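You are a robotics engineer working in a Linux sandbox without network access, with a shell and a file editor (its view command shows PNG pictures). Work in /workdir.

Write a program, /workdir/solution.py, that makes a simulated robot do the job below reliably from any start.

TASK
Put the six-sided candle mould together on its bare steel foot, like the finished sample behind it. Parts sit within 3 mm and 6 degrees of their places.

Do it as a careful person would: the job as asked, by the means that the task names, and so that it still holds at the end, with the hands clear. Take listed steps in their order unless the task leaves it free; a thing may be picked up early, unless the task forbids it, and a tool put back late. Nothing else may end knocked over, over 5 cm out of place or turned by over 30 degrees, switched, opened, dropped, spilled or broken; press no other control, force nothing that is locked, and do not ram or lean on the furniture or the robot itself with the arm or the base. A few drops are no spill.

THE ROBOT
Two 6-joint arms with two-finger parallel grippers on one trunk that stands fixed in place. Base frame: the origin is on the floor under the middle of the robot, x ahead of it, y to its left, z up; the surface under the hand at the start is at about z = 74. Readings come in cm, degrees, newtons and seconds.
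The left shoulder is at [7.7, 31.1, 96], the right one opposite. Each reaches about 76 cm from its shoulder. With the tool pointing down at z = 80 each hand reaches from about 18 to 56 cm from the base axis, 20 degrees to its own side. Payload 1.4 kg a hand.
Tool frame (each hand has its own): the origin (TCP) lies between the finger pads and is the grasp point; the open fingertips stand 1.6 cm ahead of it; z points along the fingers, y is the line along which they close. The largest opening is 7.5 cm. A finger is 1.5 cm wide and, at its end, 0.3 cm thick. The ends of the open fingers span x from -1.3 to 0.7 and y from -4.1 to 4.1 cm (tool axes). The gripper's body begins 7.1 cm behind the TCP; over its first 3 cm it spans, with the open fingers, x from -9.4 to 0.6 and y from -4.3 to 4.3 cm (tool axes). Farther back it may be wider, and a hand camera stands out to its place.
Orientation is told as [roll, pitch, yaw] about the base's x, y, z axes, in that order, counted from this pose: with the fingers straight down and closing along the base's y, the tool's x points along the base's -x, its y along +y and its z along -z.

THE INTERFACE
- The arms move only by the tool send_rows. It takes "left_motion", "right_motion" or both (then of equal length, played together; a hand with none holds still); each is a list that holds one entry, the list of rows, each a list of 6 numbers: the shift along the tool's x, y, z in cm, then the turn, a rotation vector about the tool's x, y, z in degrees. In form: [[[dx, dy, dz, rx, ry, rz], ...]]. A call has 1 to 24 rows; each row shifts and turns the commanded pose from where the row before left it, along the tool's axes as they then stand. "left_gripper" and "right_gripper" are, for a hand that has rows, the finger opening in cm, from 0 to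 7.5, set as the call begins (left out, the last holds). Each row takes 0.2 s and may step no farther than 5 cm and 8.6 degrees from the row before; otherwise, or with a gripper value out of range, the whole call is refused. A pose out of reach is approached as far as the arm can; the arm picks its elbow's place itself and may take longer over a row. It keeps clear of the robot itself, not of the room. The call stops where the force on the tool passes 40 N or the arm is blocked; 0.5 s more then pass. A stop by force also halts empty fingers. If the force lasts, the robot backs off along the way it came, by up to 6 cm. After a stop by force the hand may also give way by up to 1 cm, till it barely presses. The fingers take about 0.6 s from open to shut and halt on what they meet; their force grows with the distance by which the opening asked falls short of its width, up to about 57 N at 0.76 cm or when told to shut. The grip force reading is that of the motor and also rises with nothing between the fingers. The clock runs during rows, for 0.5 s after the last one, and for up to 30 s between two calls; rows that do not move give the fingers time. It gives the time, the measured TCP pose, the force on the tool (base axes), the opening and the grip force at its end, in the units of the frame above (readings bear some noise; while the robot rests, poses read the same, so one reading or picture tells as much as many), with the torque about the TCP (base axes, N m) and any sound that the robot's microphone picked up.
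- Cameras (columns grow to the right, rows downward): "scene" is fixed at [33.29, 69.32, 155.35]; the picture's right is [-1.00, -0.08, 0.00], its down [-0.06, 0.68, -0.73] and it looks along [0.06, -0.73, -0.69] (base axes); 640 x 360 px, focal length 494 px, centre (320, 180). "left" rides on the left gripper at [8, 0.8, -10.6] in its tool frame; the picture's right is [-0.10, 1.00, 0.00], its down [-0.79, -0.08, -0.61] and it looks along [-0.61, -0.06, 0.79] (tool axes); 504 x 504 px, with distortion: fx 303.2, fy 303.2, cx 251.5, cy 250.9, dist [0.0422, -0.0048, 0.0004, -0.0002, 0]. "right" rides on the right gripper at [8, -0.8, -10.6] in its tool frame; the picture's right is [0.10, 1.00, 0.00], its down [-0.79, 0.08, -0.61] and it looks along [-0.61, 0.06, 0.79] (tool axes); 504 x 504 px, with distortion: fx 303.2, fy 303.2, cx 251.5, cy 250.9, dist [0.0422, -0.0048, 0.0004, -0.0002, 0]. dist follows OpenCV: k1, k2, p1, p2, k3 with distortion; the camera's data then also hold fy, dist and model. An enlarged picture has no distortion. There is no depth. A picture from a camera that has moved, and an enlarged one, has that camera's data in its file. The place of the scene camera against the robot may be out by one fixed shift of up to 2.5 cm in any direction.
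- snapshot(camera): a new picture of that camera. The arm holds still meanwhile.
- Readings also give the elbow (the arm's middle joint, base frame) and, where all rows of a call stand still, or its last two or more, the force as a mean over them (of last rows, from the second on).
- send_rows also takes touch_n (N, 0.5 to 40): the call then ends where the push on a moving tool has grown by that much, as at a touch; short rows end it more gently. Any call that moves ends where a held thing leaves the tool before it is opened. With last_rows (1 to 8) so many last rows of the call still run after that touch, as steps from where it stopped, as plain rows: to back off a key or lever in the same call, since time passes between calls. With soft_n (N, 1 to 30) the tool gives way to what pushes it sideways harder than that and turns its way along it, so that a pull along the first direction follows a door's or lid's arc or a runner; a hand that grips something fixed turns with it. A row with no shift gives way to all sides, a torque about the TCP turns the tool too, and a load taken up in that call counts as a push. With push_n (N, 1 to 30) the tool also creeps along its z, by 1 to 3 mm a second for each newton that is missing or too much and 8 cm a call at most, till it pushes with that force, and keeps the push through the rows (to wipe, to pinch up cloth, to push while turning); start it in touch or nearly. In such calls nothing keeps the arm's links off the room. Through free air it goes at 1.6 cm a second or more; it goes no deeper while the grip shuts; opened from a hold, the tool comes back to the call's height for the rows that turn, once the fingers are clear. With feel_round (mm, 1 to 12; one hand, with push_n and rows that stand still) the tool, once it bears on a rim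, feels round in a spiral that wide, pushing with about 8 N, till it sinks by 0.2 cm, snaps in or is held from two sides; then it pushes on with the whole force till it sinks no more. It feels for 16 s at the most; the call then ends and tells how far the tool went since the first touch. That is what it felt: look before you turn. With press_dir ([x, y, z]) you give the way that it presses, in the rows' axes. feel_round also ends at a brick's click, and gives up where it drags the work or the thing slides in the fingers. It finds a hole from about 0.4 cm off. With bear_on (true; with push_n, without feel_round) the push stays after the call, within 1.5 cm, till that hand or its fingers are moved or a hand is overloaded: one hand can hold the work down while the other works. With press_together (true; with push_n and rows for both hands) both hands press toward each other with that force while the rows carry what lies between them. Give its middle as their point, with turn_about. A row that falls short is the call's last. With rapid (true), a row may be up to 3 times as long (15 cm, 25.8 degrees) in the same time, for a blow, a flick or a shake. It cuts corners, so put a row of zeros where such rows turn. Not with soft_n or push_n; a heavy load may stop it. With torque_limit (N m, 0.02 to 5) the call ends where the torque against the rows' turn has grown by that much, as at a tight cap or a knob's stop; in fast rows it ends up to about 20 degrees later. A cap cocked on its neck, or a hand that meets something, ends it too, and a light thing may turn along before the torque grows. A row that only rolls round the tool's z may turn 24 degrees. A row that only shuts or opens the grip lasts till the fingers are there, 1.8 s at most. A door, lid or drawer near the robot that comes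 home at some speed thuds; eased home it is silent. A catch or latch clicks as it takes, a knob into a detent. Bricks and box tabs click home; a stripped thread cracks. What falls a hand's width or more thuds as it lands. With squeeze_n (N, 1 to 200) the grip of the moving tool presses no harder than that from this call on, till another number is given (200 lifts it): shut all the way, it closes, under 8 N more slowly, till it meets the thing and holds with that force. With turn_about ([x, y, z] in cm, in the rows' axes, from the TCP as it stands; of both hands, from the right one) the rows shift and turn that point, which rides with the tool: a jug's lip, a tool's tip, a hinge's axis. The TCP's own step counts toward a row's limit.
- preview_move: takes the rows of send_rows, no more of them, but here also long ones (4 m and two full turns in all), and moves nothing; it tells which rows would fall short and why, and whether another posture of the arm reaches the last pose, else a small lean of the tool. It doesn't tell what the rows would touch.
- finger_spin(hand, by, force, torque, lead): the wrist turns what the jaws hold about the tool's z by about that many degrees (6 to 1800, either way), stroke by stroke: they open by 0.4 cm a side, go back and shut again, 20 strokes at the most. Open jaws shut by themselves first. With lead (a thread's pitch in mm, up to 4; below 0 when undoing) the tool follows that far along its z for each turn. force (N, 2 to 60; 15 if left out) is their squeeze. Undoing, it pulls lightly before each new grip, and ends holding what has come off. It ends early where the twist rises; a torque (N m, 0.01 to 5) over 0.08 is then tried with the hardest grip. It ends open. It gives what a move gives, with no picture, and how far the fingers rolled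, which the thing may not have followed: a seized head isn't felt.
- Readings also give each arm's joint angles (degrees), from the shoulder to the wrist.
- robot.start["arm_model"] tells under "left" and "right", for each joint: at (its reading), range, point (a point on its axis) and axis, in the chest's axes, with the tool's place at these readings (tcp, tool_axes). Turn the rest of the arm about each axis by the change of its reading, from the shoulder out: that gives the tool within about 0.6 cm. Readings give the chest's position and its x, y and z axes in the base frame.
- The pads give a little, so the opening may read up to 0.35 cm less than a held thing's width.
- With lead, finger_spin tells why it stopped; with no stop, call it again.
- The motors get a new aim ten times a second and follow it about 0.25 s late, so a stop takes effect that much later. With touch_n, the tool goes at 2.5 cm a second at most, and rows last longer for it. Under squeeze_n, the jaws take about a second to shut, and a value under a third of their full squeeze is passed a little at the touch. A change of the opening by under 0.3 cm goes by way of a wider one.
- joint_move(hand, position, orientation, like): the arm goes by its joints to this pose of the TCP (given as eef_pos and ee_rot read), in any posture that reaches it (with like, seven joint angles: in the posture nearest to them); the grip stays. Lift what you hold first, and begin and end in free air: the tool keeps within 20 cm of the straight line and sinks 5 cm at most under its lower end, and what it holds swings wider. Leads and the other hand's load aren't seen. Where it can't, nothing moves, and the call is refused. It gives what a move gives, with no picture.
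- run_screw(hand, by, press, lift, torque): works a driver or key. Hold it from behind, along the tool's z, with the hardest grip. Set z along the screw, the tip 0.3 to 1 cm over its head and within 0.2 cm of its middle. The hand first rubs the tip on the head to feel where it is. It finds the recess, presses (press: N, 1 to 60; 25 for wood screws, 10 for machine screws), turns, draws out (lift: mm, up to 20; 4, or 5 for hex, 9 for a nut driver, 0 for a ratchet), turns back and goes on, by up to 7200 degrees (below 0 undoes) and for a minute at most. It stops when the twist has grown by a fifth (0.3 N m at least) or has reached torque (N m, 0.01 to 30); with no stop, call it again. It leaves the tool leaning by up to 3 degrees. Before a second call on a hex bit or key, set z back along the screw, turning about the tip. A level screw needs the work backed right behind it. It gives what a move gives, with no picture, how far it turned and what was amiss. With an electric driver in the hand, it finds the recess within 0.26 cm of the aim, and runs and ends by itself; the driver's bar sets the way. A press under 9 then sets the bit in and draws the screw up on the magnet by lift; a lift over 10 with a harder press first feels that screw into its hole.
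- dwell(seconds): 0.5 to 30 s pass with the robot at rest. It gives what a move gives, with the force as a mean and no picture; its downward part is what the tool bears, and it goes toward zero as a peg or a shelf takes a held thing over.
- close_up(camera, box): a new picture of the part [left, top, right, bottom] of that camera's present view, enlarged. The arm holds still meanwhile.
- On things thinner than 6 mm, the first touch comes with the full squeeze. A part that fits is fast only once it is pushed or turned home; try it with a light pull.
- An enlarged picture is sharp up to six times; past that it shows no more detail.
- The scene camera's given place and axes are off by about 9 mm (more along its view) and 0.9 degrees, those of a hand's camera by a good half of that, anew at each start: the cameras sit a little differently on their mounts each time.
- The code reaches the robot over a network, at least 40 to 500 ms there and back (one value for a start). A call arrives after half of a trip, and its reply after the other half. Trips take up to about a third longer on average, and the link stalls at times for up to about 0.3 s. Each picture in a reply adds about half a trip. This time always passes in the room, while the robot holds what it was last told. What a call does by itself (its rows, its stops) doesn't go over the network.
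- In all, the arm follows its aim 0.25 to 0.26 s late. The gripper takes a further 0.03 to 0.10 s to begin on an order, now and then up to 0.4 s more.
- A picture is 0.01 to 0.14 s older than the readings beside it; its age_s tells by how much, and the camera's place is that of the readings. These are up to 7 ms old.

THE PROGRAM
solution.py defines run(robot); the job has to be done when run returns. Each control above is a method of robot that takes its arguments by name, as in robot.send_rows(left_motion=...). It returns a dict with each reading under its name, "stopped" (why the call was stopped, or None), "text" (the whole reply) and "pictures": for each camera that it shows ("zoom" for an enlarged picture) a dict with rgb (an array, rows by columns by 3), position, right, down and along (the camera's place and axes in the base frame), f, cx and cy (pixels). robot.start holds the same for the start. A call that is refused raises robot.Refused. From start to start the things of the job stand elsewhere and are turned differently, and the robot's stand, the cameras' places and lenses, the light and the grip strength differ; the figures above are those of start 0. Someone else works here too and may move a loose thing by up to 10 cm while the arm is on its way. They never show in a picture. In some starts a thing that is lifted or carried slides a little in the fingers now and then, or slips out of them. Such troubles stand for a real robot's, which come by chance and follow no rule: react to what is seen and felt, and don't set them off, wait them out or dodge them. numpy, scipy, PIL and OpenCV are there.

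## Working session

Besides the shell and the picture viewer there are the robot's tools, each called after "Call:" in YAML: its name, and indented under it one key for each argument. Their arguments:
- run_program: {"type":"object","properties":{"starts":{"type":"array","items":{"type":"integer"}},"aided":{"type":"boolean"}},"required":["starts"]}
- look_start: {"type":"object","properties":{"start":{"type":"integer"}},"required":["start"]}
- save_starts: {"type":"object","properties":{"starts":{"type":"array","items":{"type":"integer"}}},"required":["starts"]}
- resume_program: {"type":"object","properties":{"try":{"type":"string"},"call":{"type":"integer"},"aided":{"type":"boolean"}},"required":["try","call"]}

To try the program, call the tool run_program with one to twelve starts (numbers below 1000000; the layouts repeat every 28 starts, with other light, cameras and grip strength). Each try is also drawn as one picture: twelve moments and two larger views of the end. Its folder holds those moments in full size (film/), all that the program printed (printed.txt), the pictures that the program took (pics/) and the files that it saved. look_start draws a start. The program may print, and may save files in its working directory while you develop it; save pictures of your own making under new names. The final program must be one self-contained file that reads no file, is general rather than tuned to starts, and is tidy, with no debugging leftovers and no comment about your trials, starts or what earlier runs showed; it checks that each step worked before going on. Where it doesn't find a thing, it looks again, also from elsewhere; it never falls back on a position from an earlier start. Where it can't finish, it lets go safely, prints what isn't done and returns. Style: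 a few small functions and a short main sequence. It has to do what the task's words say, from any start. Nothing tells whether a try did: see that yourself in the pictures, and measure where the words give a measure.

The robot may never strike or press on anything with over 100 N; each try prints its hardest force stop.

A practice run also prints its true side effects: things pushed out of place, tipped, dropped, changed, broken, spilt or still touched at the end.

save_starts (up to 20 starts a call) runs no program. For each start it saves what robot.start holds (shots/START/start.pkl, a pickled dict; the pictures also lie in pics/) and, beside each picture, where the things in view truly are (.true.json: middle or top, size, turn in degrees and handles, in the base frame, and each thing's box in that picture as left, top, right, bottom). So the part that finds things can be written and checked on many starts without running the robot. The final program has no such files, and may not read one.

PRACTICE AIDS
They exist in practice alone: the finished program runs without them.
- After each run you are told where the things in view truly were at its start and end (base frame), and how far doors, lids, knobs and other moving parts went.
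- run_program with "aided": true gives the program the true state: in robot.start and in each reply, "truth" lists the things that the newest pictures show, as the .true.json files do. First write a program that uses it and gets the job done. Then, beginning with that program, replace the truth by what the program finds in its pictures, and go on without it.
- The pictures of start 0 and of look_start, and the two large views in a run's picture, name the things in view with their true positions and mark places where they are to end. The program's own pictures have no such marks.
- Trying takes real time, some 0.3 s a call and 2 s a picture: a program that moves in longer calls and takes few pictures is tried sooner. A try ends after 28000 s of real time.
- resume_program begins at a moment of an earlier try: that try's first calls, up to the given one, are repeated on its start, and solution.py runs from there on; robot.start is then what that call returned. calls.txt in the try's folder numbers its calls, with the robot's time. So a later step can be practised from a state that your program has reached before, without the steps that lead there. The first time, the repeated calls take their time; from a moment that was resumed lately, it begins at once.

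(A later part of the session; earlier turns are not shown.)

View /workdir/runs/015_start24/film.png

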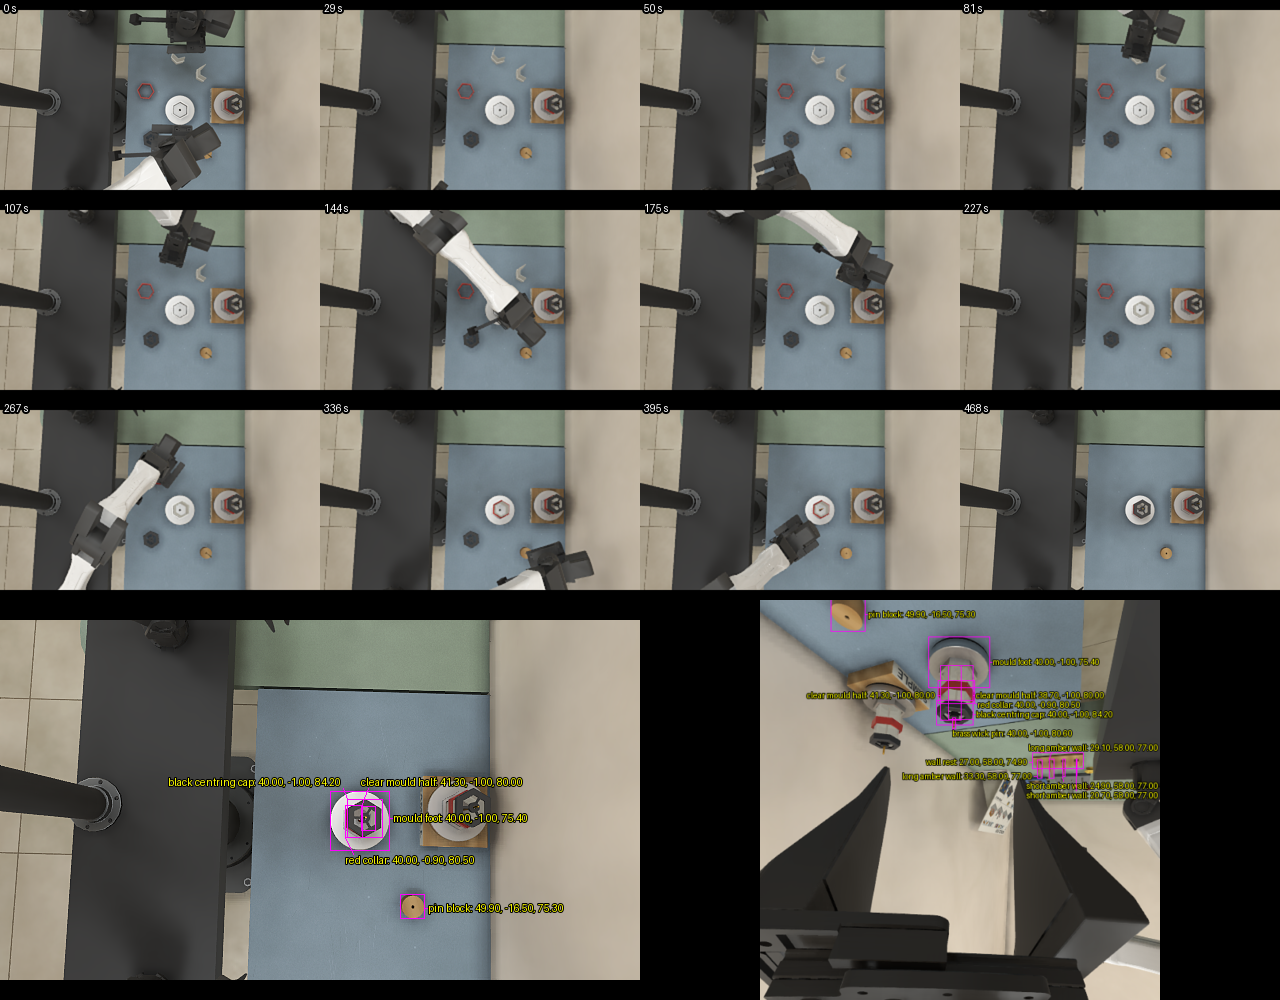

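```bash
cd /workdir; wc -l src/*.py dev/*.py; cat src/10_geom.py src/20_shapes.py
```

```text
   77 src/10_geom.py
  144 src/20_shapes.py
  187 src/30_vision.py
   42 src/40_kin.py
  118 src/50_arm.py
  219 src/60_bench.py
   92 src/70_plan.py
  203 src/80_work.py
   33 dev/base0.py
   32 dev/base1.py
    3 dev/build.py
   71 dev/debug.py
  124 dev/fit0.py
   51 dev/kin.py
   15 dev/kin_check.py
   20 dev/layouts.py
   17 dev/lib.py
   24 dev/meas.py
   30 dev/meas2.py
   10 dev/meas3.py
   27 dev/meas4.py
   20 dev/meas5.py
   29 dev/t_cal.py
   20 dev/t_cal2.py
   14 dev/t_fing.py
   30 dev/t_foot.py
    6 dev/t_park.py
   44 dev/t_reach.py
   22 dev/t_search.py
   20 dev/x_move.py
 1744 total
import collections
import functools
import itertools

import cv2
import numpy as np
from scipy.optimize import least_squares
from scipy.spatial import cKDTree
from scipy.spatial.transform import Rotation

# ---------------------------------------------------------------- geometry (cm, degrees)

TABLE = 74.0
DOWN = np.diag([-1.0, 1.0, -1.0])


def turn(vector):
    return Rotation.from_rotvec(vector, degrees=True).as_matrix()


def rot(axis, degrees):
    c, s = np.cos(np.radians(degrees)), np.sin(np.radians(degrees))
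    return np.array({'x': [[1, 0, 0], [0, c, -s], [0, s, c]],
                     'y': [[c, 0, s], [0, 1, 0], [-s, 0, c]],
                     'z': [[c, -s, 0], [s, c, 0], [0, 0, 1]]}[axis], float)


def pose(R=np.eye(3), p=(0, 0, 0)):
    T = np.eye(4)
    T[:3, :3], T[:3, 3] = R, p
    return T


def shift(x=0.0, y=0.0, z=0.0):
    return pose(p=(x, y, z))


def spin(axis, degrees):
    return pose(rot(axis, degrees))


def inv(T):
    return pose(T[:3, :3].T, -T[:3, :3].T @ T[:3, 3])


def apply(T, points):
    return np.asarray(points) @ T[:3, :3].T + T[:3, 3]


def twist(T):
    """A pose as shift and rotation vector."""
    return np.r_[T[:3, 3], Rotation.from_matrix(T[:3, :3]).as_rotvec(degrees=True)]


def untwist(v):
    return pose(turn(v[3:]), v[:3])


def square(R):
    U, _, V = np.linalg.svd(R)
    return U @ V


def unit(v):
    return v / (np.linalg.norm(v, axis=-1, keepdims=True) + 1e-12)


def tilt(T):
    return np.degrees(np.arccos(np.clip(T[2, 2], -1, 1)))


def heading(v):
    return np.degrees(np.arctan2(v[1], v[0]))


def wrap(degrees, period=360):
    return (degrees + period / 2) % period - period / 2


# ---------------------------------------------------------------- shapes of the parts

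def sweep(grid, ring):
    """Faces and edges of a closed profile (first axis) swept through stations (second axis)."""
    above = np.roll(grid, -1, 0)
    faces = np.stack([grid[:, :-1], grid[:, 1:], above[:, 1:], above[:, :-1]], 2)
    normals = unit(np.cross(faces[:, :, 2] - faces[:, :, 0], faces[:, :, 3] - faces[:, :, 1]))
    along = np.stack([grid[:, :-1], grid[:, 1:], np.roll(normals, 1, 0), normals], 2)
    if ring:
        across = np.stack([grid[:, :-1], above[:, :-1], np.roll(normals, 1, 1), normals], 2)
    else:
        ends = [unit(np.cross(grid[:, j], above[:, j]).sum(0)) for j in (0, -1)]
        sides = np.concatenate([normals[:, :1] * 0 + ends[0], normals, normals[:, :1] * 0 - ends[1]], 1)
        across = np.stack([grid, above, sides[:, :-1], sides[:, 1:]], 2)
    return faces.reshape(-1, 4, 3), np.r_[along.reshape(-1, 4, 3), across.reshape(-1, 4, 3)]


def lathe(profile, sides, used=None):
    """A solid of revolution; a profile point is (distance of the flats from the axis, height)."""
    angle = np.arange((used or sides) + 1) * 2 * np.pi / sides
    corner = 1 / np.cos(np.pi / sides) if sides == 6 else 1.0
    grid = [np.c_[r * corner * np.cos(angle), r * corner * np.sin(angle), z + 0 * angle] for r, z in profile]
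    return sweep(np.array(grid), used is None)


def spoke(direction):
    grid = [[(r, y, z) for r in (0.85, 1.8)] for y, z in ((-0.2, 0.9), (-0.2, 1.3), (0.2, 1.3), (0.2, 0.9))]
    return sweep(apply(spin('z', direction), grid), False)


def box(xs, ys, zs):
    section = [(0, 0), (0, 1), (1, 1), (1, 0)]
    return sweep(np.array([[(x, ys[i], zs[j]) for x in xs] for i, j in section], float), False)


def cloud(faces, spacing):
    """Points that cover faces."""
    points = []
    for a, b, c, d in faces:
        u, v = (np.linspace(0, 1, 2 + int(np.linalg.norm(side, axis=1).max() / spacing))[:, None]
                for side in ([b - a, c - d], [d - a, c - b]))
        points.append(((a + (b - a) * u) * (1 - v[:, None]) + (d + (c - d) * u) * v[:, None]).reshape(-1, 3))
    points = np.concatenate(points)
    return points[np.unique((points / spacing * 1.5).round(), axis=0, return_index=True)[1]]


class Shape:
    """A thing's faces and its edges, cut into short pieces, with the kind of colour that it has."""

    def __init__(self, paint, *solids, symmetry=360, clear=False):
        self.paint, self.symmetry, self.clear = paint, symmetry, clear
        self.faces = np.concatenate([solid[0] for solid in solids])
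        pieces = []
        for a, b, n1, n2 in np.concatenate([solid[1] for solid in solids]):
            count = max(1, round(np.linalg.norm(b - a) / 0.6))
            pieces += [(a + (b - a) * i / count, a + (b - a) * (i + 1) / count, n1, n2) for i in range(count)]
        self.pieces = np.array(pieces)
        self.corners = np.unique(self.pieces[:, :2].reshape(-1, 3).round(3), axis=0)
        self.middle = (self.corners.min(0) + self.corners.max(0)) / 2

    def cloud(self):
        return cloud(self.faces, 0.7)

    def at(self, T):
        """The shape at a pose, as a solid for another shape."""
        return apply(T, self.faces), self.pieces @ T[:3, :3].T + np.outer((1, 1, 0, 0), T[:3, 3])

    def edges(self, eye):
        """The pieces that face an eye, and their weights: outlines count more than creases."""
        a, b, n1, n2 = self.pieces.transpose(1, 0, 2)
        front1, front2 = ((eye - a) * n1).sum(1) > 0, ((eye - a) * n2).sum(1) > 0
        crease = np.clip(1.1 - 1.15 * (n1 * n2).sum(1), 0, 0.6) * ((n1 * n2).sum(1) < 0.9)
        weight = np.where(front1 != front2, 1.0, crease * front1) * np.linalg.norm(b - a, axis=1)
        return self.pieces[weight > 0, :2], weight[weight > 0]

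    def patches(self, eye):
        """Points spread over the faces that look toward an eye."""
        f = self.faces
        area = (np.cross(f[:, 2] - f[:, 0], f[:, 3] - f[:, 1]) * unit(eye - f[:, 0])).sum(1).clip(0)
        rng = np.random.default_rng(0)
        f = f[rng.choice(len(f), 40, p=area / area.sum())]
        u, v = rng.uniform(0.2, 0.8, (2, 40, 1))
        return (f[:, 0] * (1 - u) + f[:, 1] * u) * (1 - v) + (f[:, 3] * (1 - u) + f[:, 2] * u) * v


FLOOR, RIM, BOSS, PIN_SEAT = 1.8, 2.9, 2.3, 0.8    # heights on the foot
HALF_TALL, LEDGE, CAP_SKIRT = 8.5, 4.0, 0.9
PIN_LONG, PIN_IN_BLOCK, BLOCK_TALL = 12.5, 0.5, 2.6

FOOT = Shape('pale', lathe([(0, 0.15), (5.5, 0.15), (5.5, 1.7), (5.4, FLOOR), (0, FLOOR)], 48),
             lathe([(3.0, FLOOR), (3.0, RIM), (2.56, RIM), (2.36, 2.6), (2.36, FLOOR)], 6),
             lathe([(0.71, FLOOR), (0.71, BOSS), (0.43, BOSS), (0.22, 2.09), (0.22, FLOOR)], 16), symmetry=60)
HALF = Shape('pale', lathe([(2.0, 0), (2.25, 0), (2.3, 0.15), (2.3, 3.7), (2.61, LEDGE), (2.3, LEDGE),
                            (2.3, 8.35), (2.23, HALF_TALL), (2.0, HALF_TALL)], 6, 3), clear=True)
COLLAR = Shape('red', lathe([(2.5, 0), (2.85, 0), (2.85, 1.4), (2.49, 1.4), (2.345, 1.15), (2.345, 0.25)], 6),
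               symmetry=60)
CAP = Shape('black', lathe([(2.5, 0), (2.8, 0), (2.8, 1.2), (2.7, 1.3), (1.8, 1.3), (1.8, CAP_SKIRT),
                            (2.35, CAP_SKIRT), (2.35, 0.25)], 6),
            lathe([(0.62, 0.3), (0.865, 0.3), (0.865, 1.6), (0.265, 1.6), (0.265, 1.0)], 16),
            *[spoke(direction) for direction in (30, 150, 270)], symmetry=120)
PIN = Shape('yellow', lathe([(0, 0), (0.1, 0), (0.2, 0.2), (0.2, 12.3), (0.1, PIN_LONG), (0, PIN_LONG)], 16))
BLOCK = Shape('yellow', lathe([(0, 0), (2.0, 0), (2.0, BLOCK_TALL), (0.34, BLOCK_TALL), (0.24, 2.45),
                               (0, 2.45)], 24))

SEATS = {HALF: FLOOR, COLLAR: FLOOR + LEDGE, PIN: PIN_SEAT, CAP: FLOOR + HALF_TALL - CAP_SKIRT}
PLINTH = 2.4
SAMPLE = Shape('pale', box((-6.5, 6.5), (-6, 6), (0, PLINTH)), FOOT.at(shift(z=PLINTH)),
               HALF.at(shift(z=PLINTH + FLOOR) @ spin('z', 180)),
               *[shape.at(shift(z=PLINTH + height)) for shape, height in SEATS.items()])

OPEN = 7.5
FINGER_PLATE = [(0.65, 0, -3.0), (0.65, 0, 1.6), (-0.5, 0, 1.6), (-1.29, 0, 0.83), (-2.18, 0, -0.31)]
FINGER_INNER = [(0.5, 0, 1.6), (-0.5, 0, 1.6), (-0.8, 0, 1.36), (-1.29, 0, 0.83), (-2.18, 0, -0.31)]
FINGER_OUTER = [(0.65, 0.14, 1.26), (0.65, 0.244, 0.88), (0.65, 0.446, -0.25), (0.65, 0.62, -1.22),
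                (0.65, 0.717, -1.54), (0.65, 1.367, -3.09)]


def finger_outline():
    """The open fingers' edges as the hand's own camera sees them, in the tool frame."""
    edges = [(a, b, (1, 0, 0), (-1, 0, 0)) for side in (1, -1) for line in (FINGER_INNER, FINGER_OUTER)
             for a, b in itertools.pairwise((np.array(line) + (0, OPEN / 2, 0)) * (1, side, 1))]
    return Shape('black', (np.zeros((0, 4, 3)), np.array(edges)), clear=True)


def finger_faces(opening):
    """Faces a little larger than the fingers, in the tool frame."""
    levels = ((1.7, -0.7, 0.75, 0.3), (-1.4, -3.2, 0.75, 0.8), (-4.3, -5.7, 0.75, 2.0), (-5.3, -9.5, 0.75, 2.4),
              (-7.1, -9.5, 0.75, 2.4))
    corners = [[(x0, -0.06, z), (x1, -0.06, z), (x1, y, z), (x0, y, z)] for z, x0, x1, y in levels]
    finger = sweep(np.array(corners).transpose(1, 0, 2), False)[0] + (0, opening / 2, 0)
    return np.r_[finger, finger * (1, -1, 1)]


BODY = np.r_[box((-9.6, 0.9), (-4.6, 4.6), (-10, -6.6))[0], box((-9.6, 0.9), (-5.5, 5.5), (-24, -10))[0]]
CAMERA = box((0.9, 10.2), (-2.6, 2.6), (-13.6, -9.6))[0]


@functools.cache
def hand_cloud(opening):
    """Points on the fingers, the gripper's body, the wrist and the camera, in the tool frame."""
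    return np.r_[cloud(finger_faces(opening), 0.8), cloud(np.r_[BODY, CAMERA], 1.5)]
```

```bash
cd /workdir; cat src/30_vision.py src/40_kin.py src/50_arm.py
```

```text
# ---------------------------------------------------------------- vision

def ramp(x, low, high):
    return np.clip((x - low) / (high - low), 0, 1)


class View:
    """A picture without distortion, its camera's pose, and faces that are known to block the sight."""

    def __init__(self, picture, camera, blockers=np.zeros((0, 4, 3))):
        self.camera, self.blockers, self.f = camera, blockers, picture['f']
        self.centre = np.array([picture['cx'], picture['cy']]) - 0.5
        self.rgb = np.ascontiguousarray(picture['rgb'])
        if 'dist' in picture:
            K = np.array([[self.f, 0, self.centre[0]], [0, self.f, self.centre[1]], [0, 0, 1]])
            self.rgb = cv2.undistort(self.rgb, K, np.array(picture['dist']))
        self.image = cv2.GaussianBlur(self.rgb.astype(np.float32), (0, 0), 0.8)
        self.size = np.array(self.rgb.shape[1::-1])

    @property
    def eye(self):
        return self.camera[:3, 3]

    def moved(self, change):
        """The same picture after a correction of its camera's pose."""
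        self.camera, self.blockers = change @ self.camera, apply(change, self.blockers)
        return self

    def pixels(self, points):
        p = (points - self.eye) @ self.camera[:3, :3]
        return self.centre + self.f * p[..., :2] / np.maximum(p[..., 2:], 0.1)

    def shows(self, points, blockers=None):
        """Which points lie in the picture with nothing in front of them."""
        px = self.pixels(points)
        faces = self.blockers if blockers is None else np.r_[self.blockers, blockers]
        corners, rays = np.r_[faces[:, :3], faces[:, [0, 2, 3]]] - self.eye, points - self.eye
        normal = np.cross(corners[:, 1] - corners[:, 0], corners[:, 2] - corners[:, 0])
        depth = (normal * corners[:, 0]).sum(1)
        hit = np.abs(rays @ normal.T) * (1 - 0.03 / np.linalg.norm(rays, axis=1))[:, None] > np.abs(depth)
        for i in range(3):
            hit &= (rays @ np.cross(corners[:, i], corners[:, (i + 1) % 3]).T) * depth > 0
        return (px > 2).all(1) & (px < self.size - 3).all(1) & ~hit.any(1)

    def paint(self, kind):
        """How much each pixel has a kind of colour."""
        r, g, b = np.log(self.image + 4).transpose(2, 0, 1)
        red = ramp(r - g, 0.25, 0.5) * ramp(g - b, 0.45, 0.25)
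        yellow = ramp(g - b, 0.15, 0.3) * ramp(r - b, 0.25, 0.45)
        black = ramp(g - np.percentile(g, 80), -0.3, -0.55) * (1 - red) * (1 - yellow)
        pale = ramp(r - b - min(np.percentile(r - b, 15), -0.1), 0.06, 0.16) * (1 - red) * (1 - black)
        return {'red': red, 'yellow': yellow, 'black': black, 'pale': pale}[kind]

    def unexplained(self):
        """The pixels that no blocker covers."""
        free = np.ones(self.rgb.shape[:2], np.uint8)
        ahead = ((self.blockers - self.eye) @ self.camera[:3, 2]).min(1, initial=9) > 1
        for corners in self.pixels(self.blockers[ahead]).round().astype(np.int32):
            cv2.fillConvexPoly(free, corners, 0)
        return free

    def steps(self, pieces, reach):
        """Colour steps across edge pieces: the pieces' normals, the steps' places and their strengths."""
        a, b = self.pixels(pieces[:, 0]), self.pixels(pieces[:, 1])
        middle, normal = (a + b) / 2, unit((b - a) @ [[0, 1], [-1, 0]])
        across = np.arange(-reach - 2, reach + 3)
        grid = (middle[:, None, None] + (b - a)[:, None, None] * np.linspace(-0.4, 0.4, 7)[:, None, None]
                + normal[:, None, None] * across[:, None]).astype(np.float32).reshape(-1, len(across), 2)
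        profile = cv2.remap(self.image, grid, None, cv2.INTER_LINEAR, borderMode=cv2.BORDER_REPLICATE)
        profile = profile.reshape(len(a), 7, -1, 3).mean(1)
        slope = np.linalg.norm(profile[:, 2:] - profile[:, :-2], axis=2) / 2
        before, peak, after = slope[:, :-2], slope[:, 1:-1], slope[:, 2:]
        strength = np.where((peak > before) & (peak >= after), peak ** 2 / (peak ** 2 + 2.0 ** 2), 0)
        place = across[2:-2] + np.clip((before - after) / np.minimum(2 * (before + after) - 4 * peak, -1e-6), -.5, .5)
        best = np.argsort(-strength, axis=1)[:, :8]
        place = (normal * middle).sum(1)[:, None] + np.take_along_axis(place, best, 1)
        return normal, place, np.take_along_axis(strength, best, 1)


def visible_edges(shape, T, view):
    pieces, weight = shape.edges(apply(inv(T), view.eye))
    seen = view.shows(apply(T, pieces.mean(1)), None if shape.clear else apply(T, shape.faces))
    return pieces[seen], weight[seen], weight[seen].sum() / weight.sum()


def edge_terms(T, middle, evidence, blur):
    """Normal equations that draw a pose toward the colour steps found in one view, and its match there."""
    view, points, weight, (normal, place, strength) = evidence
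    p = apply(inv(view.camera) @ T, points)
    miss = place - (normal * (view.centre + view.f * p[:, :2] / p[:, 2:])).sum(1)[:, None]
    match = strength * np.exp(-0.5 * (miss / blur) ** 2)
    best = (np.arange(len(points)), match.argmax(1))
    miss, match = miss[best], match[best] * weight
    slope = np.c_[normal, -(normal * p[:, :2]).sum(1) / p[:, 2]] * view.f / p[:, 2:] @ view.camera[:3, :3].T @ T[:3, :3]
    J = np.c_[slope, np.radians(np.cross(points - middle, slope))]
    return (J.T * match) @ J / blur ** 2, (J.T * match) @ miss / blur ** 2, match.sum()


def fit(shape, guess, views, slack, lean, swing=None, tries=16):
    """The pose near a guess at which a shape's edges match the views best, and the match from 0 to 1.

    The guess may be off by about slack (cm), lean (degrees of tilt) and swing (degrees about its axis).
    """
    rng = np.random.default_rng(0)
    spread = np.r_[np.ones(3) * slack, lean, lean, lean if swing is None else swing]
    centre = shift(*shape.middle)
    T, score = guess, 0.0
    for scale, count in ((1.0, tries), (0.3, tries // 2), (0.0, 1)):
        evidence, wide = [], 1.5
        for view in views:
            pieces, weight, _ = visible_edges(shape, T, view)
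            if len(pieces) > 5:
                zoom = view.f / np.linalg.norm(apply(T, shape.middle) - view.eye)
                wide = max(wide, scale * zoom * (spread[:3].max() + 0.05 * lean) / 2)
                evidence.append((view, pieces.mean(1), weight, view.steps(apply(T, pieces), int(4 * wide))))
        if not evidence:
            return guess, 0.0
        results = []
        for attempt in range(count):
            U = T @ centre @ untwist(rng.normal(size=6) * spread * scale * 0.7 * (attempt > 0)) @ inv(centre)
            for blur in np.geomspace(max(1.5, wide / (1 + attempt % 2)), 1.0, 7):
                terms = [edge_terms(U, shape.middle, e, blur) for e in evidence]
                drift = twist(inv(guess @ centre) @ U @ centre)
                H = sum(t[0] for t in terms) + np.diag(1 / spread ** 2)
                U = U @ centre @ untwist(np.linalg.solve(H, sum(t[1] for t in terms) - drift / spread ** 2)) @ inv(centre)
            match = sum(edge_terms(U, shape.middle, e, 1.0)[2] for e in evidence) / sum(e[2].sum() for e in evidence)
            results.append((match - 0.002 * ((drift / spread) ** 2).sum(), match, U))
        _, score, T = max(results, key=lambda result: result[0])
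    return T, score


def painted(shape, T, view):
    """The share of a shape's visible surface that has its colour."""
    points = apply(T, shape.patches(apply(inv(T), view.eye)))
    x, y = view.pixels(points[view.shows(points)]).round().astype(int).T
    return view.paint(shape.paint)[y, x].mean() if len(x) > 4 else 0.0


def edge_maps(view, step):
    """For eight directions, how clearly an edge runs that way within about step pixels of each pixel."""
    image = cv2.GaussianBlur(view.image, (0, 0), max(0.3, step / 6))
    dx, dy = cv2.Sobel(image, -1, 1, 0, scale=1 / 8), cv2.Sobel(image, -1, 0, 1, scale=1 / 8)
    xx, yy, xy = (dx * dx).sum(2), (dy * dy).sum(2), (dx * dy).sum(2)
    strength, angle = (xx + yy) / (xx + yy + (4.0 / max(1, step / 4)) ** 2), np.arctan2(2 * xy, xx - yy) / 2
    maps = np.array([cv2.GaussianBlur(strength * np.cos(angle - k * np.pi / 8) ** 8, (0, 0), step / 2.5)
                     for k in range(8)])
    return np.sqrt(maps) - 0.7 * np.sqrt(maps.mean(0))


def search(shape, view, stances, centre, reach, step=0.4, keep=4):
    """The likeliest places of a shape on the table; stances are its possible poses at x = y = 0."""
    grid = np.mgrid[-reach:reach + 0.01:step, -reach:reach + 0.01:step].reshape(2, -1).T + centre[:2]
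    paint = view.paint(shape.paint) * view.unexplained()
    zoom = view.f / np.linalg.norm(np.r_[centre[:2], TABLE] - view.eye)
    maps, found = edge_maps(view, step * zoom), []
    tiles = np.unique((grid - centre[:2] + 4) // 8, axis=0, return_inverse=True)[1].ravel()
    for tile, stance in itertools.product(range(tiles.max() + 1), stances):
        spots = np.pad(grid[tiles == tile], ((0, 0), (0, 1)))
        T = shift(*spots.mean(0)) @ stance
        eye = apply(inv(T), view.eye)

        def cells(points):
            px = view.pixels(apply(stance, points) + spots[:, None]).round().astype(int)
            return px[..., 1].clip(0, view.size[1] - 1), px[..., 0].clip(0, view.size[0] - 1)

        colour = paint[cells(shape.patches(eye)[:16])].mean(1)
        spots, colour = spots[colour > 0.35], colour[colour > 0.35]
        if len(spots):
            pieces, weight = shape.edges(eye)
            pieces = pieces[np.searchsorted(weight.cumsum(), np.linspace(0.003, 0.997, 120) * weight.sum())]
            dx, dy = np.diff(view.pixels(apply(T, pieces)), axis=1)[:, 0].T
            way = np.round(np.arctan2(dx, -dy) / np.pi * 8).astype(int) % 8
            score = maps[(way, *cells(pieces.mean(1)))].mean(1) * (0.4 + 0.6 * colour)
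            found.append((score.max(), shift(*spots[score.argmax()]) @ stance))
    best = []
    for score, T in sorted(found, key=lambda item: -item[0]):
        gaps = [np.abs(twist(inv(U @ shift(*shape.middle)) @ T @ shift(*shape.middle))) for _, U in best]
        if len(best) < keep and all(gap[:3].max() > 1.5 or gap[3:].max() > 25 for gap in gaps):
            best.append((score, T))
    return best


def standing(shape, step=10):
    round_part = shape in (BLOCK, PIN)
    return [pose(rot('z', yaw), (0, 0, TABLE)) for yaw in range(0, 1 if round_part else shape.symmetry, step)]


# ---------------------------------------------------------------- kinematics (joint angles in degrees)

SHOULDER = {'left': np.array([6.0, 30.0, 96.0]), 'right': np.array([6.0, -30.0, 96.0])}
UPPER_ARM, FOREARM, WRIST_DROP = 26.4, np.array([24.5, 0, 6.0]), 7.4
WRIST = np.array([-4.4, 0.0, -16.63])
LOWEST = np.array([-140.0, -88, 20, -88, -88, -118])
HIGHEST = np.array([140.0, 118, 175, 88, 88, 118])


def tool_pose(yaw, pitch, place):
    """Fingers down, leaning forward by pitch, the whole turned by yaw."""
    return pose(rot('z', yaw) @ rot('y', -pitch) @ DOWN, place)


def forward(side, q):
    R = rot('z', q[0])
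    p = SHOULDER[side] + R @ [2.0, 0, 0]
    for angle, link in ((q[1], (0, 0, UPPER_ARM)), (q[2] - 90, FOREARM), (q[3] - 90, (0, 0, -WRIST_DROP))):
        R = R @ rot('y', angle)
        p = p + R @ link
    R = R @ rot('x', -q[4]) @ rot('z', -q[5]) @ DOWN
    return pose(R, p - R @ WRIST)


def inverse(side, T):
    """The joint angles for a tool pose; the elbow comes out straight where the pose is too far."""
    w = apply(T, WRIST) - SHOULDER[side]
    M = rot('z', -heading(w)) @ T[:3, :3] @ DOWN
    pitch, fore = np.arctan2(M[0, 2], M[2, 2]), np.linalg.norm(FOREARM)
    r, h = np.hypot(w[0], w[1]) - 2.0 + WRIST_DROP * np.sin(pitch), w[2] + WRIST_DROP * np.cos(pitch)
    bend = np.arccos(np.clip((r * r + h * h - UPPER_ARM ** 2 - fore ** 2) / (2 * UPPER_ARM * fore), -1, 1))
    q2 = np.arctan2(r, h) - np.arctan2(fore * np.sin(bend), UPPER_ARM + fore * np.cos(bend))
    q3 = bend + np.arctan2(FOREARM[2], FOREARM[0])
    q5, q6 = np.arcsin(np.clip(M[1, 2], -1, 1)), -np.arctan2(M[1, 0], M[1, 1])
    return np.r_[heading(w), np.degrees([q2, q3, pitch - q2 - q3 + np.pi, q5, q6])]


def margin(q):
    """How many degrees the joints keep from their limits."""
    return min((q - LOWEST).min(), (HIGHEST - q).min())


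# ---------------------------------------------------------------- arms

FRICTION = np.array([0.35, 0.8, 0.65, 0.5, 0.4, 0.4])    # how far each joint trails its aim
TREMOR = np.array([1.0, 1.5, -1.5, 1.3, 1.3, 1.3])     # a shake of the aims that just frees the joints


class Trouble(Exception):
    """A step has not worked."""


def camera_pose(picture):
    return pose(square(np.c_[picture['right'], picture['down'], picture['along']]), picture['position'])


def between(A, B, share):
    turned = Rotation.from_matrix(A[:3, :3].T @ B[:3, :3]).as_rotvec(degrees=True)
    return pose(A[:3, :3] @ turn(turned * share), A[:3, 3] + (B[:3, 3] - A[:3, 3]) * share)


def apart(A, B):
    """Distance and angle between two poses."""
    change = twist(inv(A) @ B)
    return np.linalg.norm(change[:3]), np.linalg.norm(change[3:])


class Arm:
    """One arm with its gripper and camera. Poses are true ones: the joints' offsets are allowed for."""

    def __init__(self, robot, side):
        self.robot, self.side = robot, side
        self.note(robot.start)
        self.aim, self.offset = self.joints, np.zeros(6)
        self.first = robot.start['pictures'][side]
        self.told_mount = self.mount = inv(self.tool) @ camera_pose(self.first)
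        self.load, self.grip = None, None    # the part in the hand and its pose in the tool frame

    def note(self, reply):
        R = Rotation.from_euler('xyz', reply[self.side + '_ee_rot'], degrees=True).as_matrix() @ DOWN
        self.joints = inverse(self.side, pose(R, reply[self.side + '_eef_pos']))
        self.opening = reply[self.side + '_opening']

    @property
    def tool(self):
        return forward(self.side, self.joints + self.offset)

    def solve(self, T):
        return inverse(self.side, T) - self.offset

    def send(self, aims, step=4.0, **options):
        """Runs through joint aims, with rows put in where two are more than a step apart."""
        way = [self.aim]
        for aim in aims:
            length, angle = apart(forward(self.side, way[-1]), forward(self.side, aim))
            count = int(max(length, angle / 1.8, np.abs(aim - way[-1]).max() / 1.2) / step) + 1
            way += list(np.linspace(way[-1], aim, count + 1)[1:])
        if min(map(margin, aims)) < min(margin(self.aim), 0):
            raise Trouble(f'the {self.side} arm does not reach')
        for first in range(0, len(way) - 1, 24):
            batch = way[first:first + 25]
            poses = [forward(self.side, q) for q in batch]
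            rows = [twist(inv(A) @ B).tolist() for A, B in itertools.pairwise(poses)]
            reply = self.robot.send_rows(**{self.side + '_motion': [rows]}, **options)
            self.note(reply)
            if reply['stopped'] or np.abs(self.joints - batch[-1]).max() > 6:
                self.aim = self.joints
                raise Trouble(f"the {self.side} arm stopped: {reply['stopped'] or 'it fell short'}")
            self.aim = batch[-1]

    def fingers(self, opening, squeeze=200):
        self.send([self.aim] * 7, **{self.side + '_gripper': opening}, squeeze_n=squeeze)

    def swing(self, goal, step=3.0):
        self.send([self.solve(goal)], step)

    def line(self, goal, step=1.0):
        """Goes straight to a pose, the aims leading by what friction takes."""
        start = self.tool
        length, angle = apart(start, goal)
        count = int(max(length, angle / 2) / step) + 2
        path = np.array([self.solve(between(start, goal, share)) for share in np.linspace(0, 1, count + 1)])
        lead = FRICTION * np.tanh(np.gradient(path, axis=0) * count / max(length, 0.3) / 0.15)
        self.send([*(path + lead), path[-1] + lead[-1]])

    def settle(self, goal, strength=0.9):
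        """Shakes the friction out of the joints, so that they come to rest close to a pose near by."""
        q = self.solve(goal)
        self.send([q + strength * TREMOR * (-1) ** i * max(0.0, 1 - i / 16) for i in range(19)])
        miss = self.joints - self.aim
        self.aim = self.aim + miss - np.clip(miss, -0.3, 0.3) * 0.6

    def picture(self, points=None):
        """A picture of the hand's camera; with points, enlarged to hold them."""
        if points is None:
            picture = self.robot.snapshot(camera=self.side)['pictures'][self.side]
        else:
            size = len(self.first['rgb'])
            px = View(self.first, self.tool @ self.mount).pixels(points).clip(0, size)
            half = np.clip(np.ptp(px, axis=0).max() / 2 + 14, size / 12, size / 2 - 1)
            middle = np.clip((px.min(0) + px.max(0)) / 2, half, size - 1 - half)
            corners = [int(value) for value in (*(middle - half), *(middle + half))]
            picture = self.robot.close_up(camera=self.side, box=corners)['pictures']['zoom']
        self.joints = inverse(self.side, camera_pose(picture) @ inv(self.told_mount))
        return picture

    def find_mount(self):
        """Finds how the camera truly sits, from the open fingers in its pictures."""
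        views = [View(picture, self.told_mount) for picture in (self.first, self.picture())]
        T, match = fit(finger_outline(), np.eye(4), views, 0.7, 0.5, tries=60)
        self.mount = inv(T) @ self.told_mount
        return match > 0.6

    def peer(self, eye, target):
        """The tool pose that has the camera at an eye point and a target in the picture, clear of the fingers."""
        sight = np.subtract(target, eye)
        T = tool_pose(heading(sight), np.degrees(np.arccos(-unit(sight)[2])) - 16, eye)
        return T @ shift(*-self.mount[:3, 3])
```

```bash
cd /workdir; cat src/60_bench.py src/70_plan.py
```

```text
# ---------------------------------------------------------------- what is on the table, and finding it

class Thing:
    def __init__(self, name, shape):
        self.name, self.shape = name, shape
        self.T = None       # its pose, None while it is not known
        self.seat = None    # its pose on the foot, once it sits there

    @property
    def middle(self):
        return apply(self.T, self.shape.middle)

    @property
    def corners(self):
        return apply(self.T, self.shape.corners)


def raised(T, height):
    return shift(z=height) @ T


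def alike(shape, T, like):
    """Of the poses in which a shape looks the same, the one nearest to another pose."""
    return min((T @ spin('z', yaw) for yaw in range(0, 360, shape.symmetry)), key=lambda U: apart(U, like)[1])


class Bench:
    """The arms and the things, as far as they are known."""

    def __init__(self, robot):
        self.arms = [Arm(robot, 'left'), Arm(robot, 'right')]
        self.foot, self.sample = Thing('foot', FOOT), Thing('sample', SAMPLE)
        self.block, self.pin = Thing('pin block', BLOCK), Thing('wick pin', PIN)
        self.collar, self.cap = Thing('collar', COLLAR), Thing('cap', CAP)
        self.halves = [Thing('first half', HALF), Thing('second half', HALF)]
        self.parts = [*self.halves, self.collar, self.pin, self.cap]
        self.things = [self.foot, self.sample, self.collar, self.block, self.pin, self.cap, *self.halves]
        self.spots = []    # where parts have stood: table, for certain

    def other(self, arm):
        return self.arms[arm is self.arms[0]]

    def known(self, *left_out):
        for arm in self.arms:
            if arm.load:
                arm.load.T = arm.tool @ arm.grip
        return [thing for thing in self.things if thing.T is not None and thing not in left_out]

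    def obstacles(self, *left_out):
        clouds = [apply(thing.T, thing.shape.cloud) for thing in self.known(*left_out)]
        return cKDTree(np.concatenate([np.zeros((1, 3)), *clouds]))

    def blockers(self, *left_out):
        hands = [apply(arm.tool, np.r_[finger_faces(arm.opening), BODY]) for arm in self.arms]
        return np.concatenate(hands + [apply(thing.T, thing.shape.faces) for thing in self.known(*left_out)])

    def view(self, arm, points=None, *wanted):
        picture = arm.picture(points)
        return View(picture, arm.tool @ arm.mount, self.blockers(*wanted))

    def route(self, arm, goal):
        """The lowest clear way to a pose: up, across and down. None if there is none."""
        points = hand_cloud(round(arm.opening))
        if arm.load:
            points = np.r_[points, apply(arm.grip, arm.load.shape.cloud)]
        tree = self.obstacles(arm.load)
        floor = TABLE + (1.5 if self.pin.T is not None or self.spots else 16)

        def room(T):
            moved = apply(T, points)
            return min(tree.query(moved, distance_upper_bound=3)[0].min(), moved[:, 2].min() - floor + 2, 3)

        def exits(T):
            inward, least = unit((SHOULDER[arm.side] - T[:3, 3]) * (1, 1, 0)), min(room(T) - 0.3, 1.5)
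            found = [(0, T)]
            for lift in (2, 4, 6, 8, 11, 14, 18, 22):
                options = [shift(*inward * back) @ raised(T, lift) for back in (0, 2, 4, 7, 10, 14)]
                clear = (U for U in options if margin(arm.solve(U)) > 2.5
                         and all(room(between(T, U, share)) > least for share in np.linspace(0.1, 1, 10)))
                found += [(lift, U) for U in itertools.islice(clear, 1)]
            return [(lift, U) for lift, U in found if room(U) > 2]

        if margin(arm.solve(goal)) > 1.5:
            ways = itertools.product(exits(arm.tool), exits(goal))
            for (_, first), (_, last) in sorted(ways, key=lambda way: way[0][0] + way[1][0]):
                across = np.linspace(inverse(arm.side, first), inverse(arm.side, last), 30)
                if all(room(forward(arm.side, q)) > 2 for q in across):
                    return first, last
        return None

    def travel(self, arm, goal):
        way = self.route(arm, goal)
        if way is None:
            raise Trouble(f'the {arm.side} arm has no clear way')
        if apart(arm.tool, way[0])[0] > 0.3:
            arm.line(way[0])
        arm.swing(way[1], 2.0 if arm.load else 3.0)
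        if apart(way[1], goal)[0] > 0.3:
            arm.line(goal)

    def park(self, arm):
        """Takes an arm aside, from where its camera watches the mould."""
        target = WORK_MIDDLE if self.foot.T is None else self.foot.T[:3, 3] + (0, 0, 7)
        goal = arm.peer((20, np.sign(SHOULDER[arm.side][1]) * 36, TABLE + 32), target)
        if apart(arm.tool, goal)[0] > 2:
            self.travel(arm, goal)

    def visit(self, arm, target, distance, swerve=0):
        """Brings an arm's camera to look at a point from high above the things. False if it cannot."""
        for slope, off in itertools.product((35, 45, 25, 55), (0, -20, 20)):
            sight = rot('z', heading(target - SHOULDER[arm.side]) + swerve + off) @ rot('y', -slope) @ (0, 0, -1)
            goal = arm.peer(target - distance * sight, target)
            goal = raised(goal, max(0, TABLE + 21 - goal[2, 3]))
            if margin(arm.solve(goal)) > 6 and goal[0, 3] > 20 and self.route(arm, goal):
                self.park(self.other(arm))
                self.travel(arm, goal)
                return True
        return False

    def confirm(self, arm, thing, rough, stances, slack=0.5, lean=1.0):
        """A thing's pose and match, from an enlarged picture of where it seems to be."""
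        shape = thing.shape
        view = self.view(arm, apply(rough, shape.corners), thing)
        ray = unit(apply(rough, shape.middle) - view.eye)
        guesses = [shift(*ray * depth) @ T for _, T in search(shape, view, stances, rough[:3, 3], 2.0, 0.25, 3)
                   for depth in ((0,) if slack < 1 else (-2.5, 0, 2.5))]
        T, match = max([fit(shape, T, [view], slack, lean, 5) for T in guesses] + [(rough, 0)], key=lambda r: r[1])
        resting = abs(apply(T, shape.corners)[:, 2].min() - TABLE) < 2.5 * slack
        return T, match * resting * (painted(shape, T, view) > 0.45) * (visible_edges(shape, T, view)[2] > 0.25)

    def seek(self, arm, thing, wide, centre, reach, stances, **leeway):
        """Searches a wide view for a thing and checks the likely places. True if it was found."""
        wide.blockers, tree, tried = self.blockers(thing), self.obstacles(thing), []
        for score, T in search(thing.shape, wide, stances, centre, reach, 0.5, 8):
            middle = apply(T, thing.shape.middle)
            free = (tree.query(apply(T, thing.shape.cloud))[0] < 0.4).mean() < 0.03
            if score > 0.17 and free and len(tried) < 2 and all(np.linalg.norm(middle - p) > 2 for p in tried):
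                tried.append(middle)
                T, match = self.confirm(arm, thing, T, stances, **leeway)
                if match > GOOD_MATCH:
                    thing.T = T
                    return True
        return False

    def calibrate(self):
        """Finds the foot, and from views of it the offsets of both arms' joints."""
        sightings = []
        for arm in self.arms:
            self.park(arm)
        for arm in self.arms:
            count = 0
            for distance, swerve, aside in ((46, 0, 0), (34, 30, 0), (34, -25, 0), (46, 0, 14), (46, 0, -14), (40, 50, 0)):
                known = self.foot.T is not None
                target = self.foot.T[:3, 3] if known else WORK_MIDDLE + (0, aside, 0)
                if count < 3 and self.visit(arm, target, distance, swerve) and (count or arm.find_mount()):
                    if self.seek(arm, self.foot, self.view(arm), target, 8 if known else 24, standing(FOOT),
                                 slack=1.5, lean=3):
                        sightings.append((arm, arm.joints, inv(arm.tool) @ alike(FOOT, self.foot.T, FACING)))
                        self.foot.T = adjust(self.arms, sightings)
                        count += 1
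            if not count:
                raise Trouble('the foot was not found')

    def survey(self):
        """Looks for all the things whose place is not known, from one viewpoint after another."""
        for (x, y), swerve in itertools.product(VIEWPOINTS, (0,)):
            if all(thing.T is not None for thing in self.things):
                return
            target = self.foot.T[:3, 3] + (x, y, 0)
            arm = self.arms[int(y <= 0)]
            if self.visit(arm, target, 44, swerve):
                wide = self.view(arm)
                for thing in self.things:
                    if thing.T is None:
                        self.find(arm, thing, wide)
        missing = [thing.name for thing in self.things if thing.T is None]
        if missing:
            raise Trouble('not found: ' + ', '.join(missing))

    def find(self, arm, thing, wide):
        centre = self.foot.T[:3, 3]
        if thing is self.sample:
            stances = [shift(z=TABLE) @ spin('z', yaw) @ FACING for yaw in (-10, 0, 10)]
            self.seek(arm, thing, wide, centre + (20, 0, 0), 12, stances)
        elif thing is self.pin:
            self.find_pin(arm)
        elif self.seek(arm, thing, wide, centre, 36, standing(thing.shape, 15)):
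            self.spots.append(thing.middle * (1, 1, 0))

    def find_pin(self, arm):
        """Checks whether the pin stands in its block."""
        if self.block.T is not None:
            T = raised(self.block.T, PIN_IN_BLOCK)
            view = self.view(arm, apply(T, PIN.corners), self.pin)
            if fit(PIN, T, [view], 0.25, 2.0, 0.1)[1] > GOOD_MATCH:
                self.pin.T = T


def adjust(arms, sightings):
    """Sets the joint offsets that make all sightings of the foot agree, and gives the foot's pose."""
    def foot(x):
        return pose(rot('z', x[14]) @ FACING[:3, :3], (x[12], x[13], TABLE))

    def misses(x):
        seen = [forward(arm.side, joints + x[:12].reshape(2, 6)[arms.index(arm)]) @ T for arm, joints, T in sightings]
        return np.r_[np.concatenate([twist(inv(foot(x)) @ T) / (0.25, 0.25, 0.2, 0.4, 0.4, 0.3) for T in seen]),
                     x[:12] / np.tile((0.6, 0.7, 0.7, 2.0, 1.3, 2.2), 2)]

    x = least_squares(misses, np.r_[np.zeros(12), WORK_MIDDLE[:2], 0], loss='soft_l1', f_scale=2).x
    arms[0].offset, arms[1].offset = x[:6], x[6:12]
    return foot(x)


GOOD_MATCH = 0.5
WORK_MIDDLE = np.array([46.0, 0.0, TABLE])
FACING = spin('z', -90)    # the mould's frame when its front is toward the robot
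VIEWPOINTS = [(0, -14), (-3, 12), (-10, -12), (-12, 10), (10, -5), (8, 18), (3, -26), (10, 5), (-5, 24)]


# ---------------------------------------------------------------- choosing grasps

Grasp = collections.namedtuple('Grasp', 'pose opening width cost')    # pose: the tool in the part's frame
Move = collections.namedtuple('Move', 'cost arm part grasp target final')

ENTRY = {HALF: RIM - FLOOR, COLLAR: HALF_TALL - LEDGE, PIN: FLOOR + HALF_TALL - PIN_SEAT,
         CAP: PIN_SEAT + PIN_LONG - SEATS[CAP]}    # how far above its seat a part is free of the mould


def dip(pitch, depth, centred=None):
    """The tool pose in which the fingers reach down to a depth below the origin, evenly to both sides of it."""
    outline = np.concatenate([np.linspace(a, b, 30) for a, b in itertools.pairwise(FINGER_PLATE)])
    x, _, z = apply(tool_pose(0, pitch, (0, 0, 0)), outline).T
    x = x[z <= z.min() + (centred or depth)]
    return tool_pose(0, pitch, (-(x.min() + x.max()) / 2, 0, -z.min() - depth))


@functools.cache
def grasps(shape):
    """Halves are taken by the top of a wall, collar and cap across their flats, the pin by its top."""
    def ring(frames, pitches, depths, opening, width):
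        return [Grasp(frame @ dip(pitch, *depths), opening, width, ((pitch - 16) / 20) ** 2)
                for frame in frames for pitch in pitches]

    low, high = (1, 8, 15, 22, 29, 36), (8, 15, 22, 29, 36, 43, 50)
    if shape is HALF:
        walls = [spin('z', wall) @ shift(0, 2.15, HALF_TALL) @ spin('z', way) for wall in (-60, 0, 60) for way in (0, 180)]
        return ring(walls, high, (1.15,), 2.4, 0.3)
    if shape is PIN:
        return ring([spin('z', yaw) @ shift(z=PIN_LONG) for yaw in range(0, 360, 20)], high, (2.2, 0.7), 3.0, 0.4)
    top, width = (1.4, 5.7) if shape is COLLAR else (1.3, 5.6)
    return ring([spin('z', yaw) @ shift(z=top) for yaw in range(0, 360, 60)], low, (top - 0.3,), OPEN, width)


def strain(arm, T, opening, tree, headroom):
    """How badly a tool pose, and the way up from it, suit an arm: infinite if out of reach or in collision."""
    joints = [arm.solve(raised(T, height)) for height in (0, headroom)]
    spare = min(map(margin, joints))
    if spare < 5:
        return np.inf
    room = tree.query(apply(T, hand_cloud(opening)), distance_upper_bound=3)[0].min()
    if room < 0.5:
        return np.inf
    return (max(0, 14 - spare) / 6) ** 2 + max(0, 2 - room) ** 2 + (joints[0][5] / 70) ** 2


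def seats(shape, yaw=0):
    """The poses on the foot in which a part sits as on the sample."""
    step = 20 if shape is PIN else shape.symmetry
    return [shift(z=SEATS[shape]) @ spin('z', yaw + turned) for turned in range(0, 360, step)]


def costs(bench, part, poses, headroom, *left_out):
    """For each arm and grasp, the least strain with a part at one of some poses, and which pose that is."""
    tree, table = bench.obstacles(part, *left_out), {}
    for arm, (index, grasp) in itertools.product(bench.arms, enumerate(grasps(part.shape))):
        options = [strain(arm, T @ grasp.pose, grasp.opening, tree, headroom) for T in poses]
        if min(options) < np.inf:
            table[arm, index] = min(options) + grasp.cost / 2, int(np.argmin(options))
    return table


def direct(bench, part, places):
    """The best move of a part to one of some places on the foot, or None."""
    here = costs(bench, part, [part.T], PIN_LIFT if part is bench.pin else 4)
    there = costs(bench, part, [bench.foot.T @ place for place in places], ENTRY[part.shape] + 2,
                  *[thing for thing in bench.parts if thing.seat is not None])
    moves = [Move(here[key][0] + there[key][0], key[0], part, grasps(part.shape)[key[1]], places[there[key][1]], True)
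             for key in here if key in there]
    return min(moves, key=lambda move: move.cost, default=None)


def next_move(bench):
    """Halves, collar, pin, cap: the move for the first of them that is not yet in place."""
    loose = [half for half in bench.halves if half.seat is None]
    if not loose:
        part = next(part for part in bench.parts if part.seat is None)
        move = direct(bench, part, seats(part.shape))
    else:
        taken = [half.seat for half in bench.halves if half.seat is not None]
        free = [seats(HALF, yaw) for yaw in (0, 180) if all(apart(seat, seats(HALF, yaw)[0])[1] > 90 for seat in taken)]
        pairs = [[direct(bench, half, places) for half, places in zip(order, free)] for order in itertools.permutations(loose)]
        pair = min(pairs, key=lambda pair: sum(move.cost if move else 20 for move in pair))
        move = next((move for move in pair if move), None)
    if move is None:
        raise Trouble('no grasp fits')
    return move


PIN_LIFT = 5
```

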